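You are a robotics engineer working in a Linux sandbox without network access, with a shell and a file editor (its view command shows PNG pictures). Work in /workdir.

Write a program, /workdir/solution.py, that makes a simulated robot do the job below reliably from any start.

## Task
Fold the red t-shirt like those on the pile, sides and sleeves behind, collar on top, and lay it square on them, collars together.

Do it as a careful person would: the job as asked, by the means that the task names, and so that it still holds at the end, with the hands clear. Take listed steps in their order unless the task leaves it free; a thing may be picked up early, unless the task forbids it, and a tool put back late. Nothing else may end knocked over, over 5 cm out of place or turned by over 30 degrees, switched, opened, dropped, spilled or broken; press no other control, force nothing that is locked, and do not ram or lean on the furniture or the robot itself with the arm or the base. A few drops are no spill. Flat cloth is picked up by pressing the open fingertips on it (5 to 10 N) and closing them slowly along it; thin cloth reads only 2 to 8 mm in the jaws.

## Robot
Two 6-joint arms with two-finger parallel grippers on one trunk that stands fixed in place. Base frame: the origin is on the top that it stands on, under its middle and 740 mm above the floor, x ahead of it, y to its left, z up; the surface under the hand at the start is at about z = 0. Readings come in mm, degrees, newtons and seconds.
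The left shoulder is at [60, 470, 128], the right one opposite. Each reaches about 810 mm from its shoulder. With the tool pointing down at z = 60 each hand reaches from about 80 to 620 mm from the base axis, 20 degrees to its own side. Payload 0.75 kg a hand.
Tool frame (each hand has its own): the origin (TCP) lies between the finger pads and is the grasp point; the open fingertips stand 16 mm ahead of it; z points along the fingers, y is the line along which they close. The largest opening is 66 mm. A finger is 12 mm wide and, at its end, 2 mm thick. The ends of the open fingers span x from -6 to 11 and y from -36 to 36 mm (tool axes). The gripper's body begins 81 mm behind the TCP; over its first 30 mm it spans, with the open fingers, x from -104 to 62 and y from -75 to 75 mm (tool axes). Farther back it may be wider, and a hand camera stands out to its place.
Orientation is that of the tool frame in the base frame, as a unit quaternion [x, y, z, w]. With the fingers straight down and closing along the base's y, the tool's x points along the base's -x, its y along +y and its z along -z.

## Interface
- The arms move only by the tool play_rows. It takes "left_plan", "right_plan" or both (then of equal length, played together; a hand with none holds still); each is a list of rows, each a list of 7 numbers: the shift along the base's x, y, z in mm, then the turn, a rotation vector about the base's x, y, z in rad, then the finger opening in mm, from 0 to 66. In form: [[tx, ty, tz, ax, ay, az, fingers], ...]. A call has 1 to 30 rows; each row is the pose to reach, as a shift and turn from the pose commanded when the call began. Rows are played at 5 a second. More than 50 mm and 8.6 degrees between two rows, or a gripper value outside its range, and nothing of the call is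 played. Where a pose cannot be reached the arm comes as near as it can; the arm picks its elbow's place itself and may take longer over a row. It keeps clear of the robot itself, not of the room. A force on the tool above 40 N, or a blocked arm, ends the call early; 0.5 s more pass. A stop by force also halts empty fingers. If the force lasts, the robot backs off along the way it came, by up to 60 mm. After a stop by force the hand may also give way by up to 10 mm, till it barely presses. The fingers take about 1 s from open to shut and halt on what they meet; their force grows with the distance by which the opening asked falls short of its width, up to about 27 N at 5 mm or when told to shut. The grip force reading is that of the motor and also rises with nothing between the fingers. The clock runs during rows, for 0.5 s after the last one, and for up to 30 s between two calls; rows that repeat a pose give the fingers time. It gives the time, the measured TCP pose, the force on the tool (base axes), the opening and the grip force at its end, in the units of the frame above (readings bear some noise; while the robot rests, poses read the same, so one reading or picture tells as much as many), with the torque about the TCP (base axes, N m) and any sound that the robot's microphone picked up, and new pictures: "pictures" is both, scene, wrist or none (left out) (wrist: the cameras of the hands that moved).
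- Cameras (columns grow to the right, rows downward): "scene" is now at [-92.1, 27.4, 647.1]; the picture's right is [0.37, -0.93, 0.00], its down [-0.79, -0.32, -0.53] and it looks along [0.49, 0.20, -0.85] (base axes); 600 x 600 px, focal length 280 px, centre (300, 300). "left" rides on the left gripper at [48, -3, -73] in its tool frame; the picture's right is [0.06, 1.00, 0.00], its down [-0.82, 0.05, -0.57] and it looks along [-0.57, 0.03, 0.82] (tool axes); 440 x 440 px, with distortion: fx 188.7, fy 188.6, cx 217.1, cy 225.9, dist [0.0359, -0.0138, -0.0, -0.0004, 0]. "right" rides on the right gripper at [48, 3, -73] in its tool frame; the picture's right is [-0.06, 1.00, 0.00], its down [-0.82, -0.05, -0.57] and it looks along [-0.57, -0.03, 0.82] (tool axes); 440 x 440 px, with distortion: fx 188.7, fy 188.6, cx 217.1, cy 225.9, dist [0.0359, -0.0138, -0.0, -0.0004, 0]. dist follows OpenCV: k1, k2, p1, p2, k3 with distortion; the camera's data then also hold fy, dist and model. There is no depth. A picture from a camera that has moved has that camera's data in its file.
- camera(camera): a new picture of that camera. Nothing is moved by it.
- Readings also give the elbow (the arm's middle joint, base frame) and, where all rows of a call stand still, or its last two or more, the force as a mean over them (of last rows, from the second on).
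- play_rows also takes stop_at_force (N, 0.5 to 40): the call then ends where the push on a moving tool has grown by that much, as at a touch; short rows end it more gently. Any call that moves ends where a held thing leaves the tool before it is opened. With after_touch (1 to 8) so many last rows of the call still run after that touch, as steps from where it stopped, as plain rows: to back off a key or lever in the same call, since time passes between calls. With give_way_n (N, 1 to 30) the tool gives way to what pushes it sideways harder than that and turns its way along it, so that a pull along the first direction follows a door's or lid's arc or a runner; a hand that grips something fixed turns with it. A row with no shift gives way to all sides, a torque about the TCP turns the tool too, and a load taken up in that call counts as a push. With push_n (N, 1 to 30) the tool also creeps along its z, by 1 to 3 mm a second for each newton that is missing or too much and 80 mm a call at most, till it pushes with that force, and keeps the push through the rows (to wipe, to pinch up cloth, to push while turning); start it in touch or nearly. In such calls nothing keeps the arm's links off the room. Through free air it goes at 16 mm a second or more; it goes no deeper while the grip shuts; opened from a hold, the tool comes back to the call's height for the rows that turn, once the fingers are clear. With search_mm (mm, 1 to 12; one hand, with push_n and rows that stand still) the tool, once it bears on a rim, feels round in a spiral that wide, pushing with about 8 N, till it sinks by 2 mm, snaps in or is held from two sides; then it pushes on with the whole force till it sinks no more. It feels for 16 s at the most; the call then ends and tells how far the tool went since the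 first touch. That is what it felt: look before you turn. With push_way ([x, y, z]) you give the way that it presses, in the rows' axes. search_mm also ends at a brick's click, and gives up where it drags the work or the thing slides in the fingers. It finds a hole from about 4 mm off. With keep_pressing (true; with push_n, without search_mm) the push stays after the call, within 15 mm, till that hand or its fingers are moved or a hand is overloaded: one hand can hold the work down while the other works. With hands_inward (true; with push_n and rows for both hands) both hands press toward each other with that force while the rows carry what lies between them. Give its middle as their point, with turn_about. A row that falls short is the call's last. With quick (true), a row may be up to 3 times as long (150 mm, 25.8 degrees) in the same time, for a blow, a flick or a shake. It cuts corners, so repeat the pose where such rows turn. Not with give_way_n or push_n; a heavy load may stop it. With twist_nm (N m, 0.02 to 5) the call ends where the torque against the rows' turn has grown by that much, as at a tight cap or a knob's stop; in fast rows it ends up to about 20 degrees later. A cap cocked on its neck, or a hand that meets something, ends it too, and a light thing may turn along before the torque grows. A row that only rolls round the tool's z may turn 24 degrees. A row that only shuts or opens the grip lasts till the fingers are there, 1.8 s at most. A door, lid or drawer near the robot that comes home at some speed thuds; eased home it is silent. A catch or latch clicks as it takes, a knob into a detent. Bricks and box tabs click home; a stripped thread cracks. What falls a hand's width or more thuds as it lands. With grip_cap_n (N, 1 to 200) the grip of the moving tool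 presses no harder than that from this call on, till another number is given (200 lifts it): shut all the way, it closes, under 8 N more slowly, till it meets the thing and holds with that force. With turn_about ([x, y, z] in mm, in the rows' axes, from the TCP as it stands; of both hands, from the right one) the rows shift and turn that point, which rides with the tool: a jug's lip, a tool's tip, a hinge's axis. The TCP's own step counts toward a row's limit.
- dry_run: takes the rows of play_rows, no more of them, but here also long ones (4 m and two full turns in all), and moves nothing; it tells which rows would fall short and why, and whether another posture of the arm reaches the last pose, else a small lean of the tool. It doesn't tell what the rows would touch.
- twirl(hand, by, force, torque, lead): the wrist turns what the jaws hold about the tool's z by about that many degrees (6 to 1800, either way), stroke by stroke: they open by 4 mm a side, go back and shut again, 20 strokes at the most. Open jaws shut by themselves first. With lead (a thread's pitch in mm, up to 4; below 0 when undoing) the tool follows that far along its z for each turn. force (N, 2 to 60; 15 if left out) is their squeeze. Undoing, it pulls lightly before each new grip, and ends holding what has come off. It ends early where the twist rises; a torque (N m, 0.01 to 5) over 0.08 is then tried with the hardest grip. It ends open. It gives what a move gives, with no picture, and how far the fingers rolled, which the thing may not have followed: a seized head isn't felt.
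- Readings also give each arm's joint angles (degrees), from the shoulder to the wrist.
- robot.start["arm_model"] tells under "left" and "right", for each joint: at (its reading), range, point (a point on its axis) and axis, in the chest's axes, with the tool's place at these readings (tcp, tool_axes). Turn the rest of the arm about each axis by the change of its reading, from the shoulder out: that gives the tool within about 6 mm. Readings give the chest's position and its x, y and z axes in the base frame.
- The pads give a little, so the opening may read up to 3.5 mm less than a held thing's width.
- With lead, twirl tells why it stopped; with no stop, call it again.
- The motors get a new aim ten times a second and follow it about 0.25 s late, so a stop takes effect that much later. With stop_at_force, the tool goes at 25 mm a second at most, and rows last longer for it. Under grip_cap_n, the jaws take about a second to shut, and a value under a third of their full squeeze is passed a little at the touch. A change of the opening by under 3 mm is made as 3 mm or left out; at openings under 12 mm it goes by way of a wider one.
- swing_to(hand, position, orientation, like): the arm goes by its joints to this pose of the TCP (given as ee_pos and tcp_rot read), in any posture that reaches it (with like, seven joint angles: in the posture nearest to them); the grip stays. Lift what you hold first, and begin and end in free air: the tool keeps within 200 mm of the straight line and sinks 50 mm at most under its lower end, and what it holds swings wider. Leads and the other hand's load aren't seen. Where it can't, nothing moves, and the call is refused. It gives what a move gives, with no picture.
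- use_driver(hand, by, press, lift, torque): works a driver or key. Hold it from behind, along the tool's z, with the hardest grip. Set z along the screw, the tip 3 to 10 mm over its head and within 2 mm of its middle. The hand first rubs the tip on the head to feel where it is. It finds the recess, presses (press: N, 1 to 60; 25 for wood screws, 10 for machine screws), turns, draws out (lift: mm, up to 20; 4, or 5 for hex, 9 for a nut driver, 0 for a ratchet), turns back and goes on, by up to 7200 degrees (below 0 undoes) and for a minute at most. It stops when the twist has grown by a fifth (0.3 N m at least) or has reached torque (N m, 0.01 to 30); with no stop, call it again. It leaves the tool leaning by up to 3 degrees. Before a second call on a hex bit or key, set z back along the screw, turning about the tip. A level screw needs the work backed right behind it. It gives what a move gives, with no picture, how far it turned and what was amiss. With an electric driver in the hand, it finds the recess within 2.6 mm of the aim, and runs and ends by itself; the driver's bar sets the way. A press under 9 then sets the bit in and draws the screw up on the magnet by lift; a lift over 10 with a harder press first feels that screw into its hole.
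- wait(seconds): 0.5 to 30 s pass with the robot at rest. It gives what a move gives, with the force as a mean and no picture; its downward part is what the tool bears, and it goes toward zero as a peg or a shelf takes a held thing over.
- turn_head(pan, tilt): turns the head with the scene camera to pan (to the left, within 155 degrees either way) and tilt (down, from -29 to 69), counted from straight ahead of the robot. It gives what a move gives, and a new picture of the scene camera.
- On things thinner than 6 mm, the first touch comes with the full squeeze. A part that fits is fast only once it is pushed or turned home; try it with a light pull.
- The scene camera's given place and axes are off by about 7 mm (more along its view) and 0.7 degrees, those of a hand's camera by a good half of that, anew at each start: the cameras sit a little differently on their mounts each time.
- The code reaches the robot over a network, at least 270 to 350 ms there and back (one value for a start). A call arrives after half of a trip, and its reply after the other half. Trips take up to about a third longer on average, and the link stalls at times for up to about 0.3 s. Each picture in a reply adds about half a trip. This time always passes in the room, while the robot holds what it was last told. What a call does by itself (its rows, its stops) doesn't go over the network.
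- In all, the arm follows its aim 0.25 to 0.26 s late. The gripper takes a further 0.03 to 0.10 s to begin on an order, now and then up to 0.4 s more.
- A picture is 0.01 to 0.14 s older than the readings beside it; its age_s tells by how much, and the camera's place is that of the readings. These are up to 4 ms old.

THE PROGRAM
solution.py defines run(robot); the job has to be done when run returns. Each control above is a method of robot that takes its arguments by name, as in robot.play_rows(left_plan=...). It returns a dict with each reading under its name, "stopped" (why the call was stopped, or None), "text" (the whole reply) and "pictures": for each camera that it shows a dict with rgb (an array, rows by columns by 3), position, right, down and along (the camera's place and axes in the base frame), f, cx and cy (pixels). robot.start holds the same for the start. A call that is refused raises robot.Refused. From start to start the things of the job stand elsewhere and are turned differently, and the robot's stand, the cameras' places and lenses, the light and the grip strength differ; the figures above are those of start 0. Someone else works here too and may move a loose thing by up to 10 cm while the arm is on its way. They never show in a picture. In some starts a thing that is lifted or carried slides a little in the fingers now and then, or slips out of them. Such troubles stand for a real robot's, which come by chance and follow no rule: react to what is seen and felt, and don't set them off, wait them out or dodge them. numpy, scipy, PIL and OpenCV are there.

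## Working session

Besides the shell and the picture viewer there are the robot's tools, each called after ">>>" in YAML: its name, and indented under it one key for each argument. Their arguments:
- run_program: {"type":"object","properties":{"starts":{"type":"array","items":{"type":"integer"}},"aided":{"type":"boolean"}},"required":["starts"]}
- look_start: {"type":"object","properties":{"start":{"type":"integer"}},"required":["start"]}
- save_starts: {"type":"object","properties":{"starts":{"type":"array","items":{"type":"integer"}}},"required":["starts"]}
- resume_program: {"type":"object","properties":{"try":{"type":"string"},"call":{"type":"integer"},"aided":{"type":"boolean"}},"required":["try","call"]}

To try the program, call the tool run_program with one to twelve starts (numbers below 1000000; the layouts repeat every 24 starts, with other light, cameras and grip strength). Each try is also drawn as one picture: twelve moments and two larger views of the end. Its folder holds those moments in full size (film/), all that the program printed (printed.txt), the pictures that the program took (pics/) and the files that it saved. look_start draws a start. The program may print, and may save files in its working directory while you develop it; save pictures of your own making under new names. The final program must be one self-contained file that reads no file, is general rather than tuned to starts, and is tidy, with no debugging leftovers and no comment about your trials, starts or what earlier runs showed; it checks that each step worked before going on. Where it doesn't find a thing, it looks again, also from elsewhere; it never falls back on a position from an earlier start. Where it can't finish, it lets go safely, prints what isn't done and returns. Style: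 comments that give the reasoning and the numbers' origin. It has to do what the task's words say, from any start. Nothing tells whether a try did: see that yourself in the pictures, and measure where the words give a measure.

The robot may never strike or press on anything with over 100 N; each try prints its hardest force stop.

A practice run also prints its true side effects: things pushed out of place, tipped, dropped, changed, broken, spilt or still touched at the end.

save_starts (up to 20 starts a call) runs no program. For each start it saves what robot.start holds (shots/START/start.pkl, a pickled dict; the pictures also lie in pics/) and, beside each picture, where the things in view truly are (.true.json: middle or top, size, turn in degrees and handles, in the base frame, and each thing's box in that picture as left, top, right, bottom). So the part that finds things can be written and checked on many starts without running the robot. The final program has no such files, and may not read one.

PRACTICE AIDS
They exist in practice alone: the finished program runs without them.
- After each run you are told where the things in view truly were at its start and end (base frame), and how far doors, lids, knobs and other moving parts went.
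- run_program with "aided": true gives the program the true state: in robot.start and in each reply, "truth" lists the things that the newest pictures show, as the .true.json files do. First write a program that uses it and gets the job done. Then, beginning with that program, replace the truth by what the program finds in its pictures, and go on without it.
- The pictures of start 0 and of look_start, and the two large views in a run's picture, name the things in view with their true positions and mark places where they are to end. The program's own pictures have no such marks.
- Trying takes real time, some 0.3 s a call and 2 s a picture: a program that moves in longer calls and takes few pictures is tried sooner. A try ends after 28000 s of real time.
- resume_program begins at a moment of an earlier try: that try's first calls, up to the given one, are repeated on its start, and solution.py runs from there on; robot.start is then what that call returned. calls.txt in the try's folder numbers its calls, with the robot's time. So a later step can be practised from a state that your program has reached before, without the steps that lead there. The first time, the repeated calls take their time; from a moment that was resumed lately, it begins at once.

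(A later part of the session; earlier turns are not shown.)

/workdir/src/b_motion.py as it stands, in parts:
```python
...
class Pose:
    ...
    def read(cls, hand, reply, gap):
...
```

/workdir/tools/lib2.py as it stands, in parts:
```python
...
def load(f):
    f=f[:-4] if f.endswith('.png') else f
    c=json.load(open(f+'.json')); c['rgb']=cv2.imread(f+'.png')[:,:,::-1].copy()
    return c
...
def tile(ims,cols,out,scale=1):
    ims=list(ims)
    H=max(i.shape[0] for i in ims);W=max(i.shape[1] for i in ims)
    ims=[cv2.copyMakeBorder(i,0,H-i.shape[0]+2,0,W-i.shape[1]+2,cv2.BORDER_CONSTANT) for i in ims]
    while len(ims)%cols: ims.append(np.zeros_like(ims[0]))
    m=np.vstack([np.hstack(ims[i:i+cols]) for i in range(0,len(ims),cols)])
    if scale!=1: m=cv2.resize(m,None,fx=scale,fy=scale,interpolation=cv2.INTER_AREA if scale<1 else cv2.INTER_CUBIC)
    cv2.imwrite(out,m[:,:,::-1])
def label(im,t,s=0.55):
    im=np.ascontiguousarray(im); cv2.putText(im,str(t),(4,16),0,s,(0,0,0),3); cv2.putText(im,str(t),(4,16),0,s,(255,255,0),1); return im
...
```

```bash
cd /workdir; cat src/f_spread.py src/g_fold.py
```

```text
# ---------------------------------------------------------------- spreading the shirt

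def best_corners(view):
    """The likeliest true corners of the shirt. A cuff shows as a straight 100 mm between two
    corners; its upper one is the sharper and has the longer edge beside it."""
    found = corners(view)
    ranked = []
    for before, corner, after in zip(found[-1:] + found[:-1], found, found[1:] + found[:1]):
        score = min(corner.bend, 90) + 0.3 * min(*corner.sides, 60)
        for mate, side in ((before, 0), (after, 1)):
            span = dist(corner.point, mate.point)
            if 84 < span < 112 and corner.sides[side] > 0.85 * span and min(corner.bend, mate.bend) > 50:
                score += 60 + 0.2 * min(corner.sides[1 - side], 50)
        ranked.append((score, corner))
    return [corner for _, corner in sorted(ranked, key=lambda pair: -pair[0])]


def find_top(view):
    """The shirt's frame if collar, both shoulders and a sleeve lie open, else None."""
    matcher = Matcher(view.cloth, view.known, SHIRT_TOP)
    frame = matcher.search()
    if frame is None:
        return None
    error, seen = matcher.errors(frame)
    across = matcher.points[:, 1]
    middle = np.abs(across) < 100
    sleeve = min(error[side * across >= 100].mean() for side in (1, -1))
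    log('top', frame.origin.round(), round(frame.angle), round(float(error[middle & seen].mean()), 1), round(float(seen[middle].mean()), 2), round(float(sleeve), 1))
    snap('top', view, frame.place(SHIRT_TOP))
    return frame if seen[middle].mean() > 0.8 and error[middle & seen].mean() < 3.5 and sleeve < 5.5 else None


def find_hem(view):
    """The frame of the hem if it lies open on the far side, else None."""
    matcher = Matcher(view.cloth, view.known, SHIRT_HEM)
    frame = matcher.search()
    if frame is None or abs(frame.angle) < 140:
        return None
    log('hem', frame.origin.round(), round(frame.angle), round(matcher.cost(frame), 1))
    if matcher.cost(frame) < 6: snap('hem', view, frame.place(SHIRT_HEM))
    return frame if matcher.cost(frame) < 5 else None


def beside_left_foot(x):
    """How far left the left hand can work at this x: 195 mm from its arm's foot."""
    return SHOULDER[LEFT][1] - math.sqrt(max(0, 195 ** 2 - (x - SHOULDER[LEFT][0]) ** 2))


class Spreader(Worker):
    def trail(self):
        """Hangs the shirt from the left hand, so that it untangles, and trails it out over
        the table: the corners farthest from the hand then lie at the tip."""
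        self.arms.move(Leg({LEFT: to(by=[0, 0, 130])}, 300),
                       Leg({LEFT: to([260, 220, 440], 0)}, 400, swing=True),
                       Leg({LEFT: to([310, -20, 560], -30)}, 300), Leg(rows=2),
                       Leg({LEFT: to([310, 0, 450])}, 200),
                       Leg({LEFT: to([305, 160, 420], 0)}, 300),
                       Leg({LEFT: to([290, 370, 250])}, 300),
                       Leg({LEFT: to([275, 480, 130])}, 250), pictures='scene')
        state(self, 'trailed', LEFT)
        self.check_hold(LEFT)

    def take_up(self):
        """Gets a corner into the left hand, and one far from it into the right."""
        view = self.look()
        grips = (Grip.on(corner, LEFT, 18, 48) for corner in best_corners(view))
        grip = next((g for g in grips if self.choose_poses({LEFT: g})), None)
        if grip is None:
            raise Setback('no corner of the shirt is within reach')
        self.pinch(view, {LEFT: grip}, tries=1)
        self.trail()
        view, held = self.look(), self.place_of(LEFT)
        # The other sleeve tends to fall on the far side of the tip.
        tips = sorted(corners(view), key=lambda c: -dist(c.point, held) - 0.5 * c.point[0])
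        grips = (Grip.on(c, RIGHT, 20, 48) for c in tips if dist(c.point, held) > 300)
        grip = next((g for g in grips if self.choose_poses({RIGHT: g})), None)
        snap('trail', view, dots=[grip.spot] if grip else [])
        if grip is None:
            raise Setback('the shirt did not trail out')
        self.pinch(view, {RIGHT: grip})

    def lay_across(self, span):
        """Stretches the shirt between the hands and draws it down toward the robot. It hangs
        310 mm deep; on a short table it ends nearer, and so farther from the left arm's foot."""
        far = min(self.table.far - 50, 545)
        near = np.clip(self.table.far - 425, 105, 195)
        y = beside_left_foot(near) - span / 2
        last = self.both([near, y], 90, span, 40)
        last[RIGHT]['tip'][2] += self.floor_at([near, y - span / 2])
        self.carry(Leg(self.both([300, y + 100], 90, span - 40, 170), 300),
                   Leg(self.both([far - 40, y], 90, span, 420), 280, ease=True),
                   Leg(self.both([far, y], 90, span, 350), 150),
                   Leg(self.both([(far + near) / 2, y], 90, span, 195), 280), Leg(last, 250), pictures='scene')
        state(self, 'across %.0f' % span, LEFT, RIGHT)

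    def regrip(self, view, hand, grip):
        self.let_go(hand)
        self.pinch(view, {hand: grip})

    def spread(self):
        """From any heap to a hold by both ends of one side's crease."""
        self.take_up()
        span, on_hem = 0.96 * self.span(), False
        hem_hand = V('hem_hand', LEFT)
        for _ in range(4):
            self.lay_across(span)
            view = self.look()
            hem = None if on_hem else find_hem(view)
            top = None if hem else find_top(view)
            if hem:
                toward = hem.angle
                self.regrip(view, hem_hand, Grip(hem.place([14, -SIDE[hem_hand] * CREASE]), toward, 20, gap=40,
                                                 yaw=toward + 90 * SIDE[hem_hand], width=70))
                span, on_hem = V('diagonal', 415), True
            elif top is None:
                raise Setback('the shirt did not open')
            elif (view.yellow & paint(top.place([[60, 50], [170, 50], [170, -50], [60, -50]]))).sum() < 40:
                raise Setback('the shirt lies the wrong way up')
            elif on_hem:
                hand = OTHER[hem_hand]
                self.regrip(view, hand, Grip(top.place([34, SIDE[hand] * CREASE]), top.angle, 20, gap=40,
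                                             yaw=top.angle + 90 * SIDE[hand], width=60))
                return hem_hand
            else:
                hand = LEFT if top.angle > 0 else RIGHT
                outward = unit([0.3, -SIDE[hand]])
                spot = top.place(SLEEVE_TIP * [1, -SIDE[hand]] - 18 * unit([-0.2, -SIDE[hand]]))
                toward = top.angle + 90 * SIDE[hand]
                self.regrip(view, hand, Grip(spot, toward, 60, yaw=toward + 90 * SIDE[hand]))
                span = 415
        raise Setback('the shirt did not open')


# ---------------------------------------------------------------- folding

class Folder(Spreader):
    def lay_first_side(self, hem_hand):
        """Held by the ends of its crease, the first side hangs folded; drawn down toward the
        robot, the shirt comes to lie on its chest with that side on top."""
        span = self.span() + V('stretch', 12)
        pile_left = self.pile.place(FOLDED)[:, 1].max()
        if hem_hand == LEFT:
            heading = np.clip(70 + 0.16 * (570 - self.table.far), 70, 78)
            x = np.clip(self.table.far - 290, 235, 275)
            y = np.clip(pile_left + 440, 385 + (x - 235), 470)
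        else:
            heading = 80
            x = np.clip(self.table.far - 350, 170, 265)
            y = min(np.clip(pile_left + 450, 330, 470), beside_left_foot(x - 8))
        middle = np.array([x, y]) - span / 2 * way(heading)
        normal = way(heading - 90)
        start = middle + 330 * normal
        start[0] = min(start[0], self.table.far - 60)
        here = (self.place_of(LEFT) + self.place_of(RIGHT)) / 2
        turned = azimuth(self.place_of(LEFT) - self.place_of(RIGHT))
        self.carry(Leg({h: to(by=[0, 0, 110]) for h in HANDS}, 180), Leg(self.both(here, turned, span, 380), 250),
                   Leg(self.both(start, 88, span, 380), 180, ease=True, taut=True), Leg(rows=2), pictures='scene')
        state(self, 'hung %.0f' % span, LEFT, RIGHT)
        snap_raw('hung', self.picture())
        lean = V('crease_lean', 20) * normal
        self.carry(Leg(self.both(start, 88, span, 320), 150),
                   Leg(self.both(middle + 25 * normal, heading, span, 50, lean=lean), 220, taut=True),
                   Leg(self.both(middle, heading, span, 18, lean=lean), 100), pictures='scene')
        state(self, 'laid', LEFT, RIGHT)
        snap('laid', self.look())
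        self.let_go(LEFT, RIGHT)
        self.park(LEFT, RIGHT)
        side = SIDE[hem_hand]
        guess = Frame(middle, heading if side > 0 else heading + 180)
        guess = Frame(guess.place([-228, -side * CREASE]), guess.angle)
        shape = (ONE_SIDE_IN * [1, side])[::side]
        view = self.look()
        frame, error = self.fit(view, shape, guess)
        log('one_side', frame.origin.round(), round(frame.angle), 'from', guess.origin.round(), round(guess.angle), round(error, 1))
        snap('one_side', view, frame.place(shape))
        return view, frame

    def fold_second_side(self, view, frame, hem_hand):
        side = -SIDE[hem_hand]
        holds = {hem_hand: [421, side * 139], OTHER[hem_hand]: [118, side * 226]}
        across = frame.angle + 90
        self.pinch(view, {h: Grip(frame.place(p), across + V('flap_closing', 0), 84, gap=40) for h, p in holds.items()})
        outward = side * frame.axes[1]
        legs = []
        for part in (0.15, 0.35, 0.5, 0.65, 0.85, 1):
            goals = {}
            for hand, (down, out) in holds.items():
                gathered = 6 + 14 * abs(way(self.arms.pose(hand).yaw + 90) @ outward)
                arm = abs(out) - CREASE - gathered
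                turn = math.pi * part
                reach = CREASE + arm * math.cos(turn) + gathered * (1 - part) ** 2 + 8 * part
                z = 0.8 * arm * math.sin(turn) + (22 if hand == hem_hand else 32) * min(1, 2 * part)
                goals[hand] = to(self.aim(hand, frame.place([down, side * reach]), z),
                                 lean=(1 - part) * self.arms.pose(hand).lean + part * V('flap_lean', 30) * outward)
            legs.append(Leg(goals, 160))
        self.carry(*legs, pictures='scene')
        state(self, 'flap', LEFT, RIGHT)
        self.let_go(LEFT, RIGHT)
        self.park(LEFT, RIGHT)
        view = self.look(10)
        frame, error = self.fit(view, STRIP, frame)
        log('strip', frame.origin.round(), round(frame.angle), round(error, 1))
        snap('strip', view, frame.place(STRIP))
        return view, frame

    def fold_in_half(self, view, frame, hem_hand):
        """Takes the strip's right end, draws the strip within the right arm's reach and lays
        that end on the other."""
        hem_right = hem_hand == RIGHT
        heading = frame.angle + 180 * hem_right   # from the right end to the left
        heading = wrap(heading)
        along, normal = way(heading), way(heading - 90)
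        inset = 16 if hem_right else V('collar_inset', 42)
        held = frame.place([LENGTH - inset if hem_right else inset, 0])
        half = 58
        grips = {h: Grip(held + SIDE[h] * half * normal, heading + 90, 12, gap=40, thick=20, width=60) for h in HANDS}
        self.pinch(view, grips)
        twist = [self.arms.pose(h).yaw - (heading - 90) for h in HANDS]
        leans = {h: self.arms.pose(h).lean for h in HANDS}
        span = self.span() + 6
        goal = frame.place([inset + 8 if hem_right else LENGTH - inset + 10, 0])
        drag = next(d for d in range(0, 400, 10) if radius(RIGHT, goal - d * along + (-half if hem_right else half) * normal) < 705)

        def both(middle, z):
            goals = self.both(middle, heading - 90, span, z, twist)
            for hand in HANDS:
                goals[hand]['lean'] = -SIDE[hand] * 24 * along
            return goals
        far = held - drag * along
        high = 35 + max(self.floor_at(far + s * half * normal) for s in (-1, 0, 1))
        self.carry(Leg(both(held - 10 * along, high), 100), Leg(both(far, high), 180, ease=True), pictures='scene')
        state(self, 'dragged %d' % drag, LEFT, RIGHT)
        snap('dragged', self.look(10), Frame(frame.origin - drag * along, frame.angle).place(STRIP))
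        goal = goal - (drag - 8) * along
        top = V('half_apex', 150) if hem_right else V('half_apex2', 100)
        self.carry(*(Leg(both(far + part * (goal - far), z), 180) for part, z in
                     ((0.12, high + 0.5 * (top - high)), (0.4, top), (0.7, top - 15), (0.9, 75), (1, 45))), pictures='scene')
        state(self, 'halved', LEFT, RIGHT)
        self.let_go(LEFT, RIGHT)
        self.park(LEFT, RIGHT)
        view = self.look(15)
        guess = Frame(frame.place([0 if hem_right else LENGTH, 0]) - (drag - 8) * along, heading + 180)
        frame, error = self.fit(view, FOLDED, guess)
        log('package', frame.origin.round(), round(frame.angle), 'from', guess.origin.round(), round(error, 1))
        snap('package', view, frame.place(FOLDED))
        return view, frame

    def put_on_pile(self, view, frame, flip):
        pile, error = find_pile(self.picture(), self.table)
        if pile:
            self.pile = pile
        inset, half = V('carry_inset', 36), 58
        side = 1 if flip else -1
        heading = frame.angle + 90 * side   # from the right hand to the left
        heading = wrap(heading - 90) + 90
        final = wrap(self.pile.angle + 180) + 90
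        grips = {h: Grip(frame.place([inset, side * SIDE[h] * half]), heading, 12, gap=44, thick=40, width=70,
                         rolls=(0, final - heading + 40)) for h in HANDS}
        self.pinch(view, grips)
        twist = [self.arms.pose(h).yaw - heading for h in HANDS]
        span = self.span() + 6
        hang = 217 - inset
        ahead = -self.pile.axes[0]
        end = self.pile.place([inset, 0])
        first = end - (hang + 20) * ahead
        tilt = 15

        def both(middle, heading, z, tilt):
            goals = self.both(middle, heading, span, z, twist)
            for hand in HANDS:
                goals[hand]['lean'] = np.array([-tilt, -SIDE[hand] * 24])
            return goals
        here = frame.place([inset, 0])
        back = frame.axes[0]
        high = PILE_HEIGHT + hang + 45
        self.carry(Leg(both(here + 25 * back, heading, 90, 0), 130), Leg(both(here + 130 * back, heading, high, 0), 160),
                   Leg(both([max(end[0], 200), end[1] / 2], final, high, 15), 160, taut=True, ease=True), pictures='scene')
        state(self, 'lifted', LEFT, RIGHT)
        snap_raw('lifted', self.picture())
        self.carry(Leg(both(first + 60 * ahead + [0, 0], final, high, tilt), 160, ease=True), Leg(both(first, final, high - 20, tilt), 90, ease=True), Leg(rows=2), pictures='scene')
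        state(self, 'over', LEFT, RIGHT)
        snap_raw('over', self.picture())
        lay = lambda part, z, t: Leg(both(first + part * (end - first), final, PILE_HEIGHT + z, t), 130)
        last = V('final_lean', 30)
        self.carry(lay(0.12, hang, tilt), lay(0.4, 0.75 * hang, (2 * tilt + last) / 3), lay(0.75, 0.45 * hang, last), lay(0.95, 45, last), lay(1, 22, last), pictures='scene')
        state(self, 'placed', LEFT, RIGHT)
        self.let_go(LEFT, RIGHT)
        self.park(LEFT, RIGHT)
        snap('final', self.look(PILE_HEIGHT + 20), self.pile.place(FOLDED), box=(450, -120, 150, -400))
        snap_raw('final', self.picture())
        state(self, 'end')
```

```bash
cd /workdir; cat src/y_debug.py src/z_exp.py; cat tools/build.sh tools/snaps.py; ls runs runs/010 runs/010/* | head -80; ls dev tools
```

```text
import time
LOG, T0, JOB, KEY, VARIANT, SNAPS = [], time.time(), None, 0, {}, [0]
def log(*a):
    line = ' '.join(str(x) for x in a)
    if JOB: line = '%5.1f #%d ' % (JOB.arms.reply['time_s'], JOB.calls) + line
    LOG.append(line)
    if JOB:
        with open('log.txt', 'a') as f: f.write(line + '\n')
def V(name, default):
    return VARIANT.get(name, default)
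def state(job, tag, *hands):
    r = job.arms.reply
    t = [t for t in r.get('truth') or [] if t['name'].startswith('red')]
    log(tag, 'real %.0f' % (time.time() - T0), *['%s %s F%s w%s/%s' % (h[0], job.place_of(h).round(), np.round(r[h + '_force']), r[h + '_grip_width'], r[h + '_finger_force']) for h in hands],
        *([np.array(t[0]['own_corners']).astype(int).tolist(), t[0]['neck'], t[0]['top_z']] if t and tag.split()[0] not in ('pinched',) else []))
def _save(tag, im):
    SNAPS[0] += 1
    if JOB: cv2.imwrite('snap_%03d_%s.jpg' % (SNAPS[0], tag), np.ascontiguousarray(im[:, :, ::-1]), [cv2.IMWRITE_JPEG_QUALITY, 92])
def _draw(view, poly=None, dots=()):
    im = np.clip(view.rgb ** 0.8 * 200, 0, 255).astype(np.uint8); im[~view.seen] = 0
    if poly is not None:
        for p in resample(poly, 10): cv2.circle(im, tuple(int(v) for v in to_cell(p).round()), 0, (0, 255, 0), 1)
    for p in dots: cv2.circle(im, tuple(int(v) for v in to_cell(p).round()), 2, (0, 255, 255), -1)
    return im
def _crop(im, x1, x0, y1, y0):
    a, b = to_cell([x1, y1]).astype(int), to_cell([x0, y0]).astype(int)
    return im[max(a[1], 0):b[1], max(a[0], 0):b[0]]
def snap(tag, view, poly=None, dots=(), box=(620, 20, 540, -200)):
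    _save(tag, _crop(_draw(view, poly, dots), *box))
def snap_raw(tag, camera):
    _save('raw' + tag, camera['rgb'][90:480, 110:520])
def snap_pinch(view, close, grip, pose, shift):
    ends = lambda c: [c + s * grip.gap / 2 * way(pose.yaw + 90) for s in (-1, 1)]
    cut = lambda im, c: cv2.getRectSubPix(im, (110, 110), tuple(float(v) for v in to_cell(c)))
    c = grip.spot + (0 if shift is None else shift)
    _save('pinch' + pose.hand[0], np.vstack([cut(_draw(view, dots=ends(grip.spot)), grip.spot), cut(_draw(close, dots=ends(c)), c)]))
class Counted:
    def __init__(s, robot, job): s.robot, s.job, s.start, s.Refused = robot, job, robot.start, robot.Refused
    def __getattr__(s, name):
        def call(**kw):
            r = getattr(s.robot, name)(**kw); s.job.calls += 1
            with open('texts.txt', 'a') as f: f.write('--- %d %s\n%s\n' % (s.job.calls, name, '\n'.join(l for l in r['text'].split('\n') if not l.startswith(('left_', 'right_', 'chest', 'head', 'time_s')))[:600]))
            return r
        return call
def setup(job):
    global JOB, KEY
    JOB = job; job.calls = 0
    job.robot = job.arms.robot = Counted(job.robot, job)
    t = [t for t in job.robot.start.get('truth') or [] if t['name'].startswith('red')]
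    if t:
        n = min(range(24), key=lambda n: dist(HEAPS[n], t[0]['centre']))
        KEY = ORDER.index(n) if n in ORDER else n
        log('layout', n, 'key', KEY)
ORDER = [0, 1, 3, 4, 6, 7, 8, 9, 10, 13, 16, 17]
HEAPS = [[222, 184], [90, 149], [51, 211], [169, 197], [93, 211], [141, 243], [129, 221], [105, 160], [74, 167], [22, 209], [144, 50], [174, 90], [120, 107], [56, 166], [110, 143], [112, 170], [15, 179], [243, 183], [92, 149], [81, 205], [12, 156], [101, 155], [152, 136], [85, 159]]


def run(robot):
    job = Folder(robot)
    setup(job)
    VARIANT.update(hem_hand=[RIGHT, LEFT][KEY % 2], flap_closing=[0, 0, 90, 90][KEY % 4])
    VARIANT.update(globals().get('FORCE', {}))
    log(VARIANT)
    job.survey()
    for attempt in range(3):
        try:
            hem_hand = job.spread()
            break
        except Setback as why:
            log('SETBACK', why)
            job.let_go(LEFT, RIGHT)
            job.park(LEFT, RIGHT)
            if job.arms.reply['time_s'] > 90:
                print('no spread')
                return
    try:
        view, frame = job.lay_first_side(hem_hand)
        view, frame = job.fold_second_side(view, frame, hem_hand)
        view, frame = job.fold_in_half(view, frame, hem_hand)
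        job.put_on_pile(view, frame, hem_hand == RIGHT)
    except Setback as why:
        log('SETBACK', why)
    print('end', job.arms.reply['time_s'], LOG[-1][:60])
#!/bin/bash
cd /workdir; cat src/[a-y]_*.py src/${1:-z_exp.py} > solution.py; python3 -m py_compile solution.py && echo built
# usage: snaps.py run tag[,nth] ... : tiles the debug snapshots; one row per start unless -c is given
import argparse,re
exec(open('/workdir/tools/lib2.py').read())
ap=argparse.ArgumentParser(); ap.add_argument('run',type=int); ap.add_argument('tags',nargs='+'); ap.add_argument('-s',default=''); ap.add_argument('-c',type=int,default=0)
ap.add_argument('-k',type=float,default=1); ap.add_argument('-o',default='out/a.png'); ap.add_argument('-p',action='store_true')
a=ap.parse_args(); ims=[]
for d in runs(a.run):
    if a.s and str(num(d)) not in a.s.split(','): continue
    for tag in a.tags:
        t,_,n=tag.partition(','); fs=sorted(f for f in glob.glob(d+'/snap_*.jpg') if re.fullmatch(t,os.path.basename(f)[9:-4]))
        if n: fs=fs[int(n):][:1]
        for f in fs: ims.append(label(cv2.imread(f)[:,:,::-1].copy(),f'{num(d)} {os.path.basename(f)[5:-4].lstrip("0")}',0.42))
        if not fs and a.p: ims.append(np.zeros((10,10,3),np.uint8))
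tile(ims,a.c or 4,a.o,a.k)
runs:
002_start1
005_start0
006_start0
006_start11
006_start17
006_start22
006_start3
006_start6
007_start1
007_start10
007_start11
007_start16
007_start18
007_start19
007_start2
007_start23
007_start4
007_start7
007_start8
007_start9
008_start0
008_start1
008_start10
008_start13
008_start16
008_start17
008_start3
008_start4
008_start6
008_start7
008_start8
008_start9
009_start3
010_start0
010_start1
010_start10
010_start13
010_start16
010_start17
010_start3
010_start4
010_start6
010_start7
010_start8
010_start9
dev:
base0.py
base1.py
exp1.py
exp2.py
exp3.py
src_008
vis1.py

tools:
build.sh
lib.py
lib2.py
mock.py
mont.py
montage_starts.py
snaps.py
tops.pyls: cannot access 'runs/010': No such file or directory
ls: cannot access 'runs/010/*': No such file or directory
```

View /workdir/start0/pics/000_scene.png

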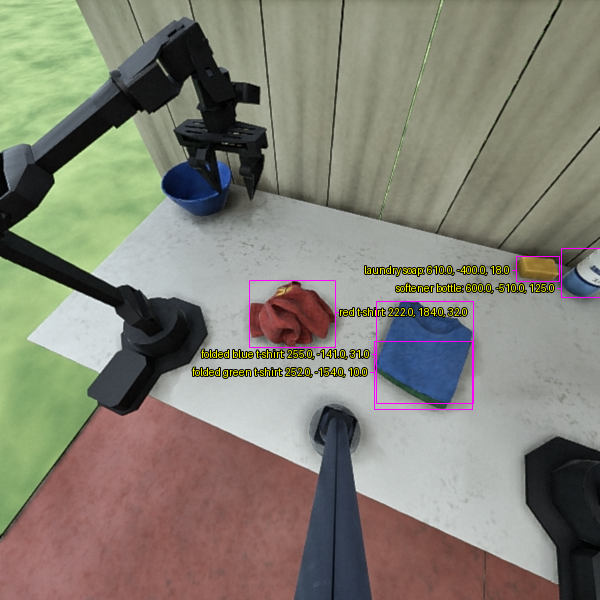

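```bash
cd /workdir; python3 tools/snaps.py 10 'top' -s 6,8,16,17,0,1,7 -c 5 -k 0.9; cat tools/lib2.py
```

```text
import json,glob,sys,os,pickle
def log(*a): print(*a)
for _f in sorted(glob.glob('/workdir/src/[a-y]_*.py')): exec(compile(open(_f).read(),_f,'exec'))
def load(f):
    f=f[:-4] if f.endswith('.png') else f
    c=json.load(open(f+'.json')); c['rgb']=cv2.imread(f+'.png')[:,:,::-1].copy()
    return c
def show(v,crop=(700,-200,620,-380),edge=True):
    im=np.clip(v.rgb*200,0,255).astype(np.uint8); im[~v.seen]=0
    im[~v.known]=(im[~v.known]*0.6+np.array([0,50,0])).astype(np.uint8)
    if edge and v.cloth is not None:
        cs=cv2.findContours(v.cloth.astype(np.uint8),cv2.RETR_LIST,cv2.CHAIN_APPROX_NONE)[0]; cv2.drawContours(im,cs,-1,(0,255,255),1)
    return im
def crop(im,x1=700,x0=-200,y1=620,y0=-380):
    a=to_cell([x1,y1]).astype(int); b=to_cell([x0,y0]).astype(int); return im[max(a[1],0):b[1],max(a[0],0):b[0]].copy()
def dot(im,p,col=(255,255,0),r=3): cv2.circle(im,tuple(to_cell(p).round().astype(int)),r,col,-1)
def line(im,P,col=(0,255,0),closed=False): cv2.polylines(im,[np.round(16*to_cell(np.array(P,float))).astype(np.int32)],closed,col,1,cv2.LINE_AA,4)
def tile(ims,cols,out,scale=1):
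    ims=list(ims)
    H=max(i.shape[0] for i in ims);W=max(i.shape[1] for i in ims)
    ims=[cv2.copyMakeBorder(i,0,H-i.shape[0]+2,0,W-i.shape[1]+2,cv2.BORDER_CONSTANT) for i in ims]
    while len(ims)%cols: ims.append(np.zeros_like(ims[0]))
    m=np.vstack([np.hstack(ims[i:i+cols]) for i in range(0,len(ims),cols)])
    if scale!=1: m=cv2.resize(m,None,fx=scale,fy=scale,interpolation=cv2.INTER_AREA if scale<1 else cv2.INTER_CUBIC)
    cv2.imwrite(out,m[:,:,::-1])
def label(im,t,s=0.55):
    im=np.ascontiguousarray(im); cv2.putText(im,str(t),(4,16),0,s,(0,0,0),3); cv2.putText(im,str(t),(4,16),0,s,(255,255,0),1); return im
def truth_of(n):
    T={}
    for m in [k for k in map(int,os.listdir('/workdir/shots')) if k%24==n%24]:
        for g in glob.glob(f'/workdir/shots/{m}/pics/*.true.json'):
            for t in json.load(open(g))['things']: T[t['name']]=t
    return T
def runs(k): return sorted(glob.glob(f'/workdir/runs/{k:03d}_*'),key=lambda d:int(d.split('start')[1]))
def num(d): return int(d.split('start')[1])
```

View /workdir/out/a.png

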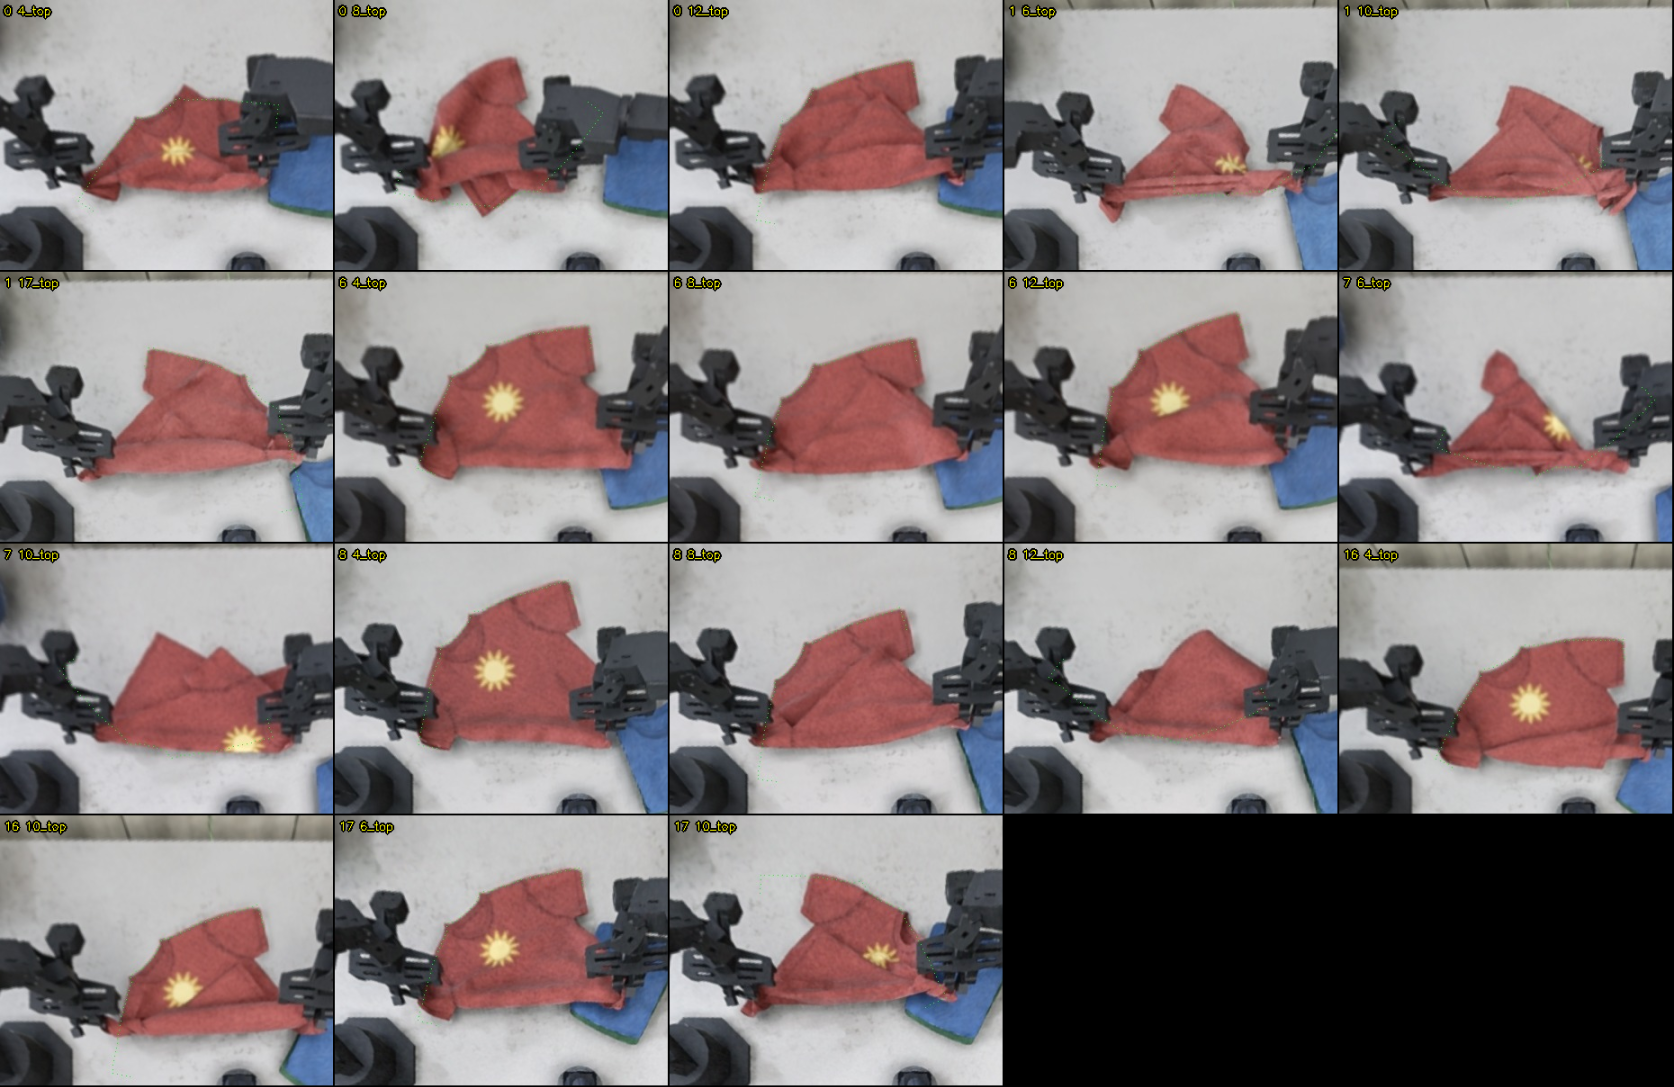

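```bash
cd /workdir; python3 tools/snaps.py 10 'hem' -c 5 -k 0.9; python3 tools/snaps.py 10 'top,-1' rawhung laid one_side -s 3,4,10,16 -c 4 -k 0.85 -o out/b.png
```

```text
(no output)
```

View /workdir/out/a.png

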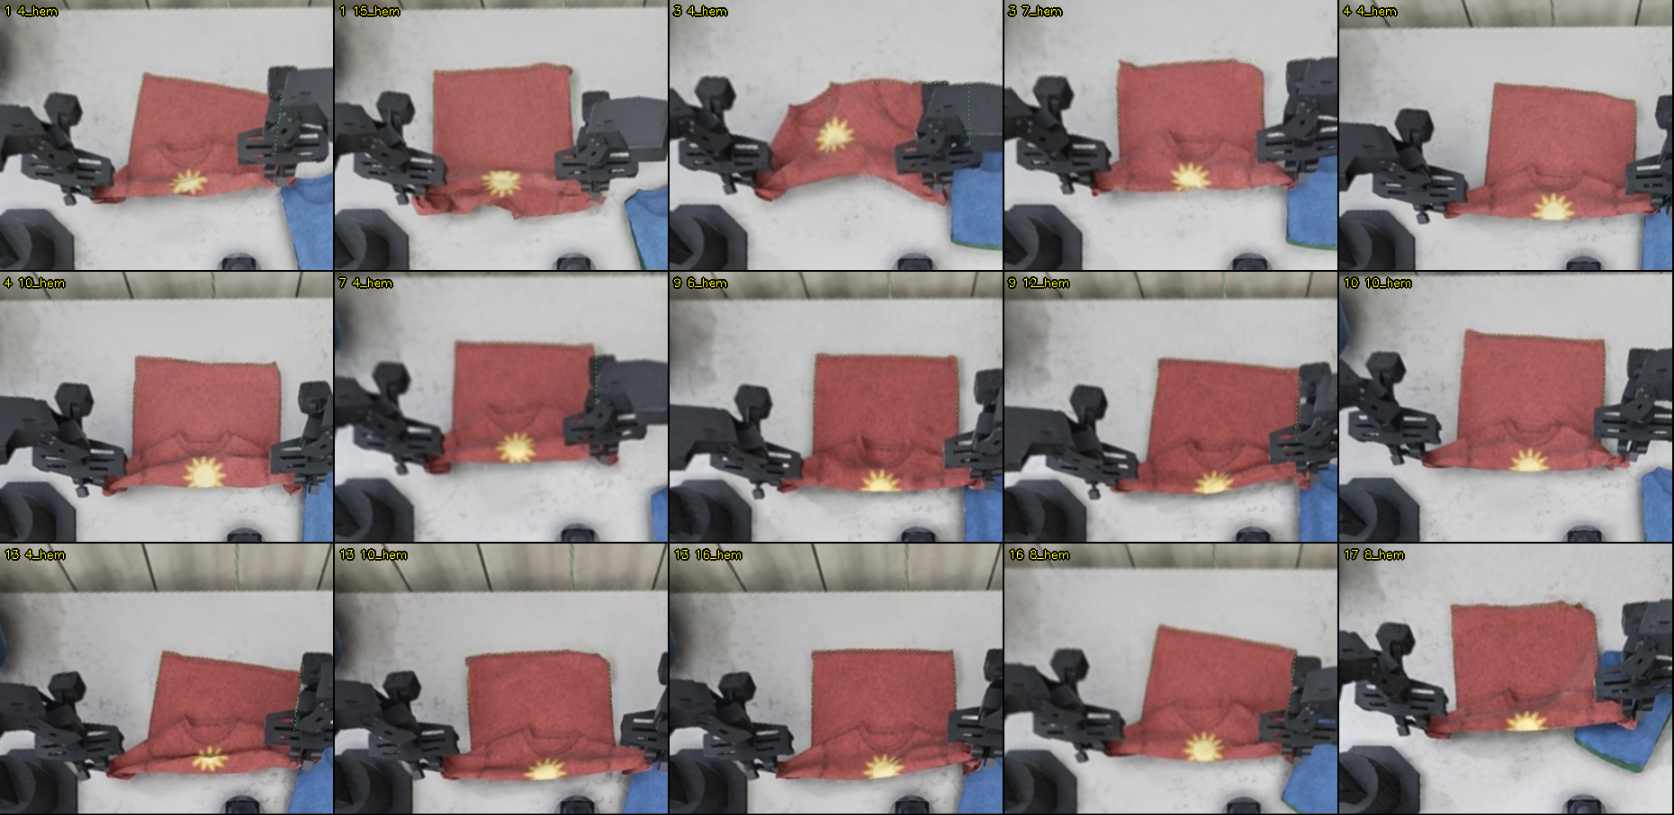

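View /workdir/out/b.png

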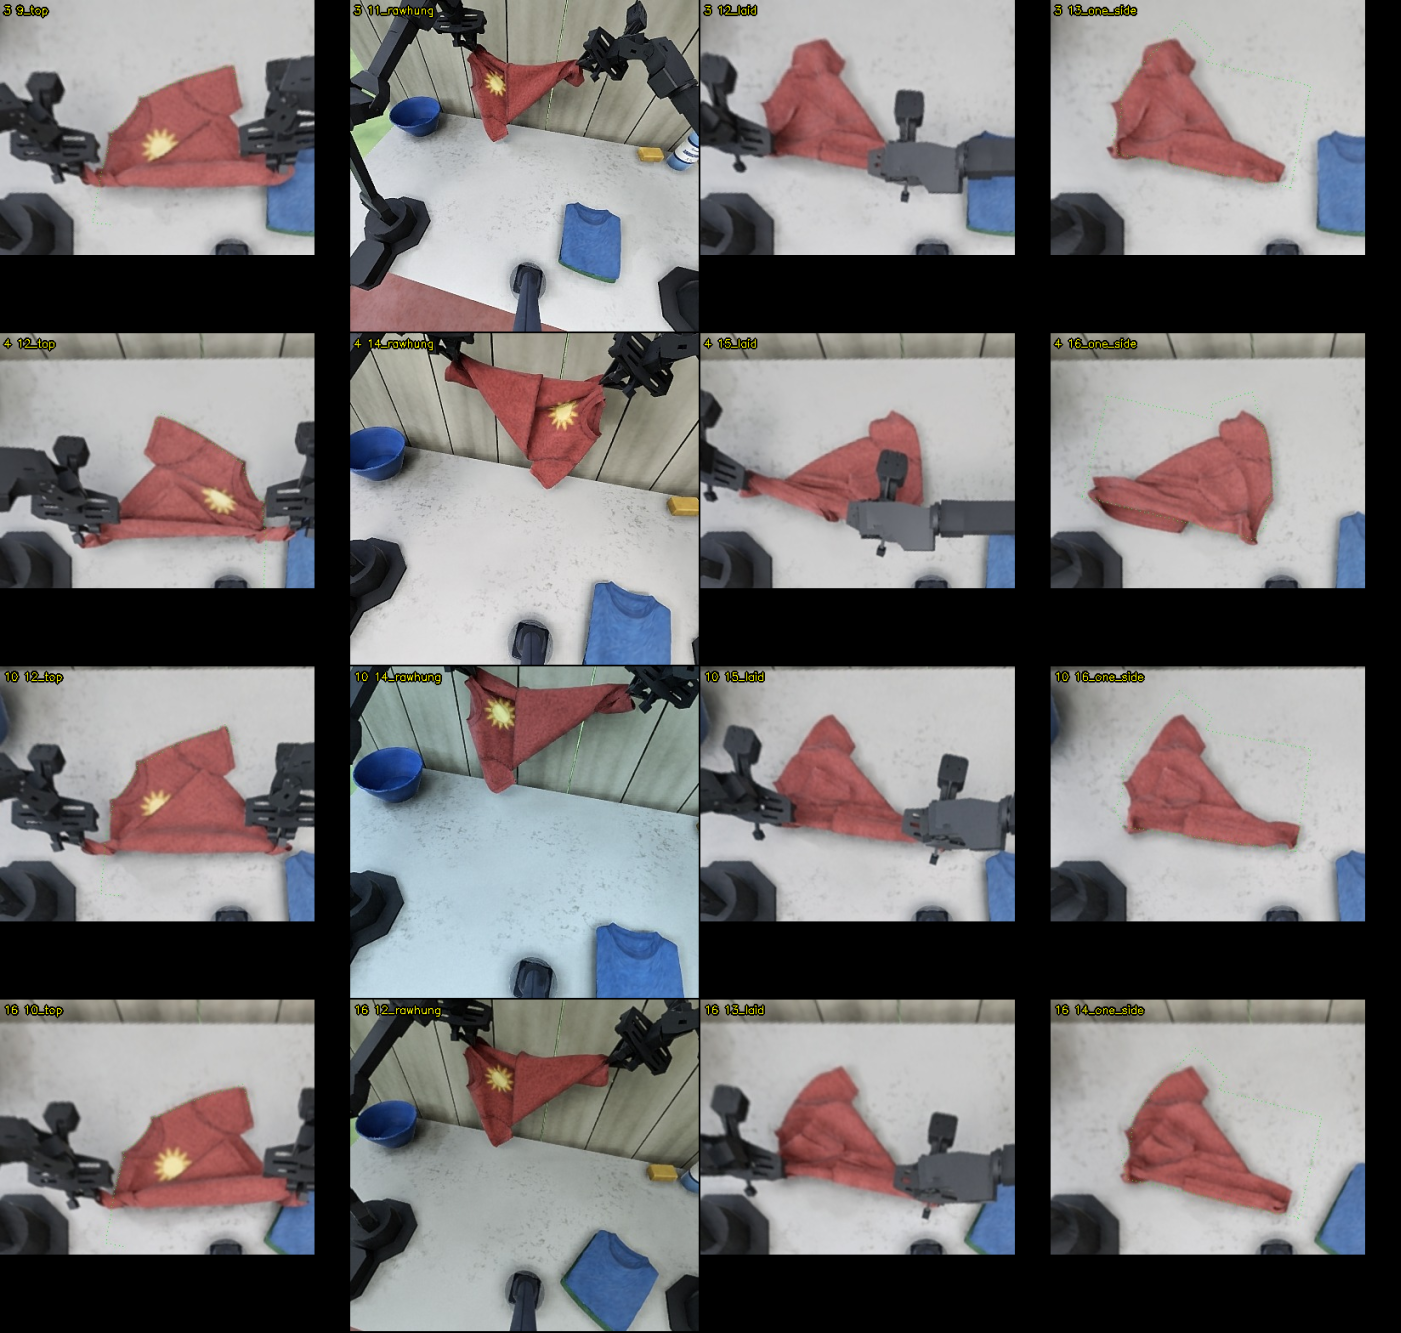

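```bash
cd /workdir; python3 - <<'E'
exec(open('tools/lib2.py').read())
ims=[]
for s,n in ((1,17),(6,8),(8,8),(0,12),(6,4),(16,14),(3,13),(10,16)):
    f=glob.glob(f'runs/010_start{s}/snap_{n:03d}_*.jpg')[0]
    im=cv2.imread(f)[:,:,::-1][20:260,40:330].astype(np.float32)
    g=im[...,0]; im=np.clip((im-[110,30,30])*[2.6,2.6,2.6],0,255).astype(np.uint8)
    ims.append(label(cv2.resize(im,None,fx=1.5,fy=1.5,interpolation=cv2.INTER_CUBIC),f'{s} {n}'))
tile(ims,4,'out/a.png')
E
grep -h -i -A12 '"red' shots/0/pics/000_scene.true.json | head -40; python3 -c "
import json;print([t for t in json.load(open('/workdir/shots/0/pics/000_scene.true.json'))['things'] if 'shirt' in t['name']])"
```

```text
{"time_s": 0.0, "things": [{"name": "red t-shirt", "centre": [222.0, 184.0, 32.0], "corners": [[332.0, 203.0, 7.0], [217.0, 302.0, 15.0], [131.0, 198.0, 31.0], [249.0, 78.0, 4.0]], "top_z": 103.0, "own_corners": [[177.0, 192.0, 2.0], [220.0, 171.0, 1.0], [262.0, 101.0, 1.0], [225.0, 293.0, 4.0]], "lies_open": 0.21, "neck": [276.0, 205.0, 2.0], "box": [249, 280, 335, 347]}, {"name": "softener bottle", "centre": [600.0, -510.0, 125.0], "size": [80.0, 76.0, 250.0], "yaw": -98.0, "tilt": 0, "foot_top_z": [0.0, 250.0], "box": [561, 248, 600, 297]}, {"name": "laundry soap", "centre": [610.0, -400.0, 18.0], "size": [84.0, 56.0, 36.0], "yaw": -78.0, "tilt": 0, "foot_top_z": [0.0, 36.0], "box": [516, 256, 559, 281]}, {"name": "folded blue t-shirt", "centre": [255.0, -141.0, 31.0], "size": [189.0, 229.0, 21.0], "yaw": -99.0, "tilt": 0, "foot_top_z": [21.0, 42.0], "box": [376, 301, 473, 403]}, {"name": "folded green t-shirt", "centre": [252.0, -154.0, 10.0], "size": [189.0, 229.0, 21.0], "yaw": -101.0, "tilt": 0, "foot_top_z": [-2.0, 22.0], "box": [374, 341, 472, 409]}]}
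[{'name': 'red t-shirt', 'centre': [222.0, 184.0, 32.0], 'corners': [[332.0, 203.0, 7.0], [217.0, 302.0, 15.0], [131.0, 198.0, 31.0], [249.0, 78.0, 4.0]], 'top_z': 103.0, 'own_corners': [[177.0, 192.0, 2.0], [220.0, 171.0, 1.0], [262.0, 101.0, 1.0], [225.0, 293.0, 4.0]], 'lies_open': 0.21, 'neck': [276.0, 205.0, 2.0], 'box': [249, 280, 335, 347]}, {'name': 'folded blue t-shirt', 'centre': [255.0, -141.0, 31.0], 'size': [189.0, 229.0, 21.0], 'yaw': -99.0, 'tilt': 0, 'foot_top_z': [21.0, 42.0], 'box': [376, 301, 473, 403]}, {'name': 'folded green t-shirt', 'centre': [252.0, -154.0, 10.0], 'size': [189.0, 229.0, 21.0], 'yaw': -101.0, 'tilt': 0, 'foot_top_z': [-2.0, 22.0], 'box': [374, 341, 472, 409]}]
```

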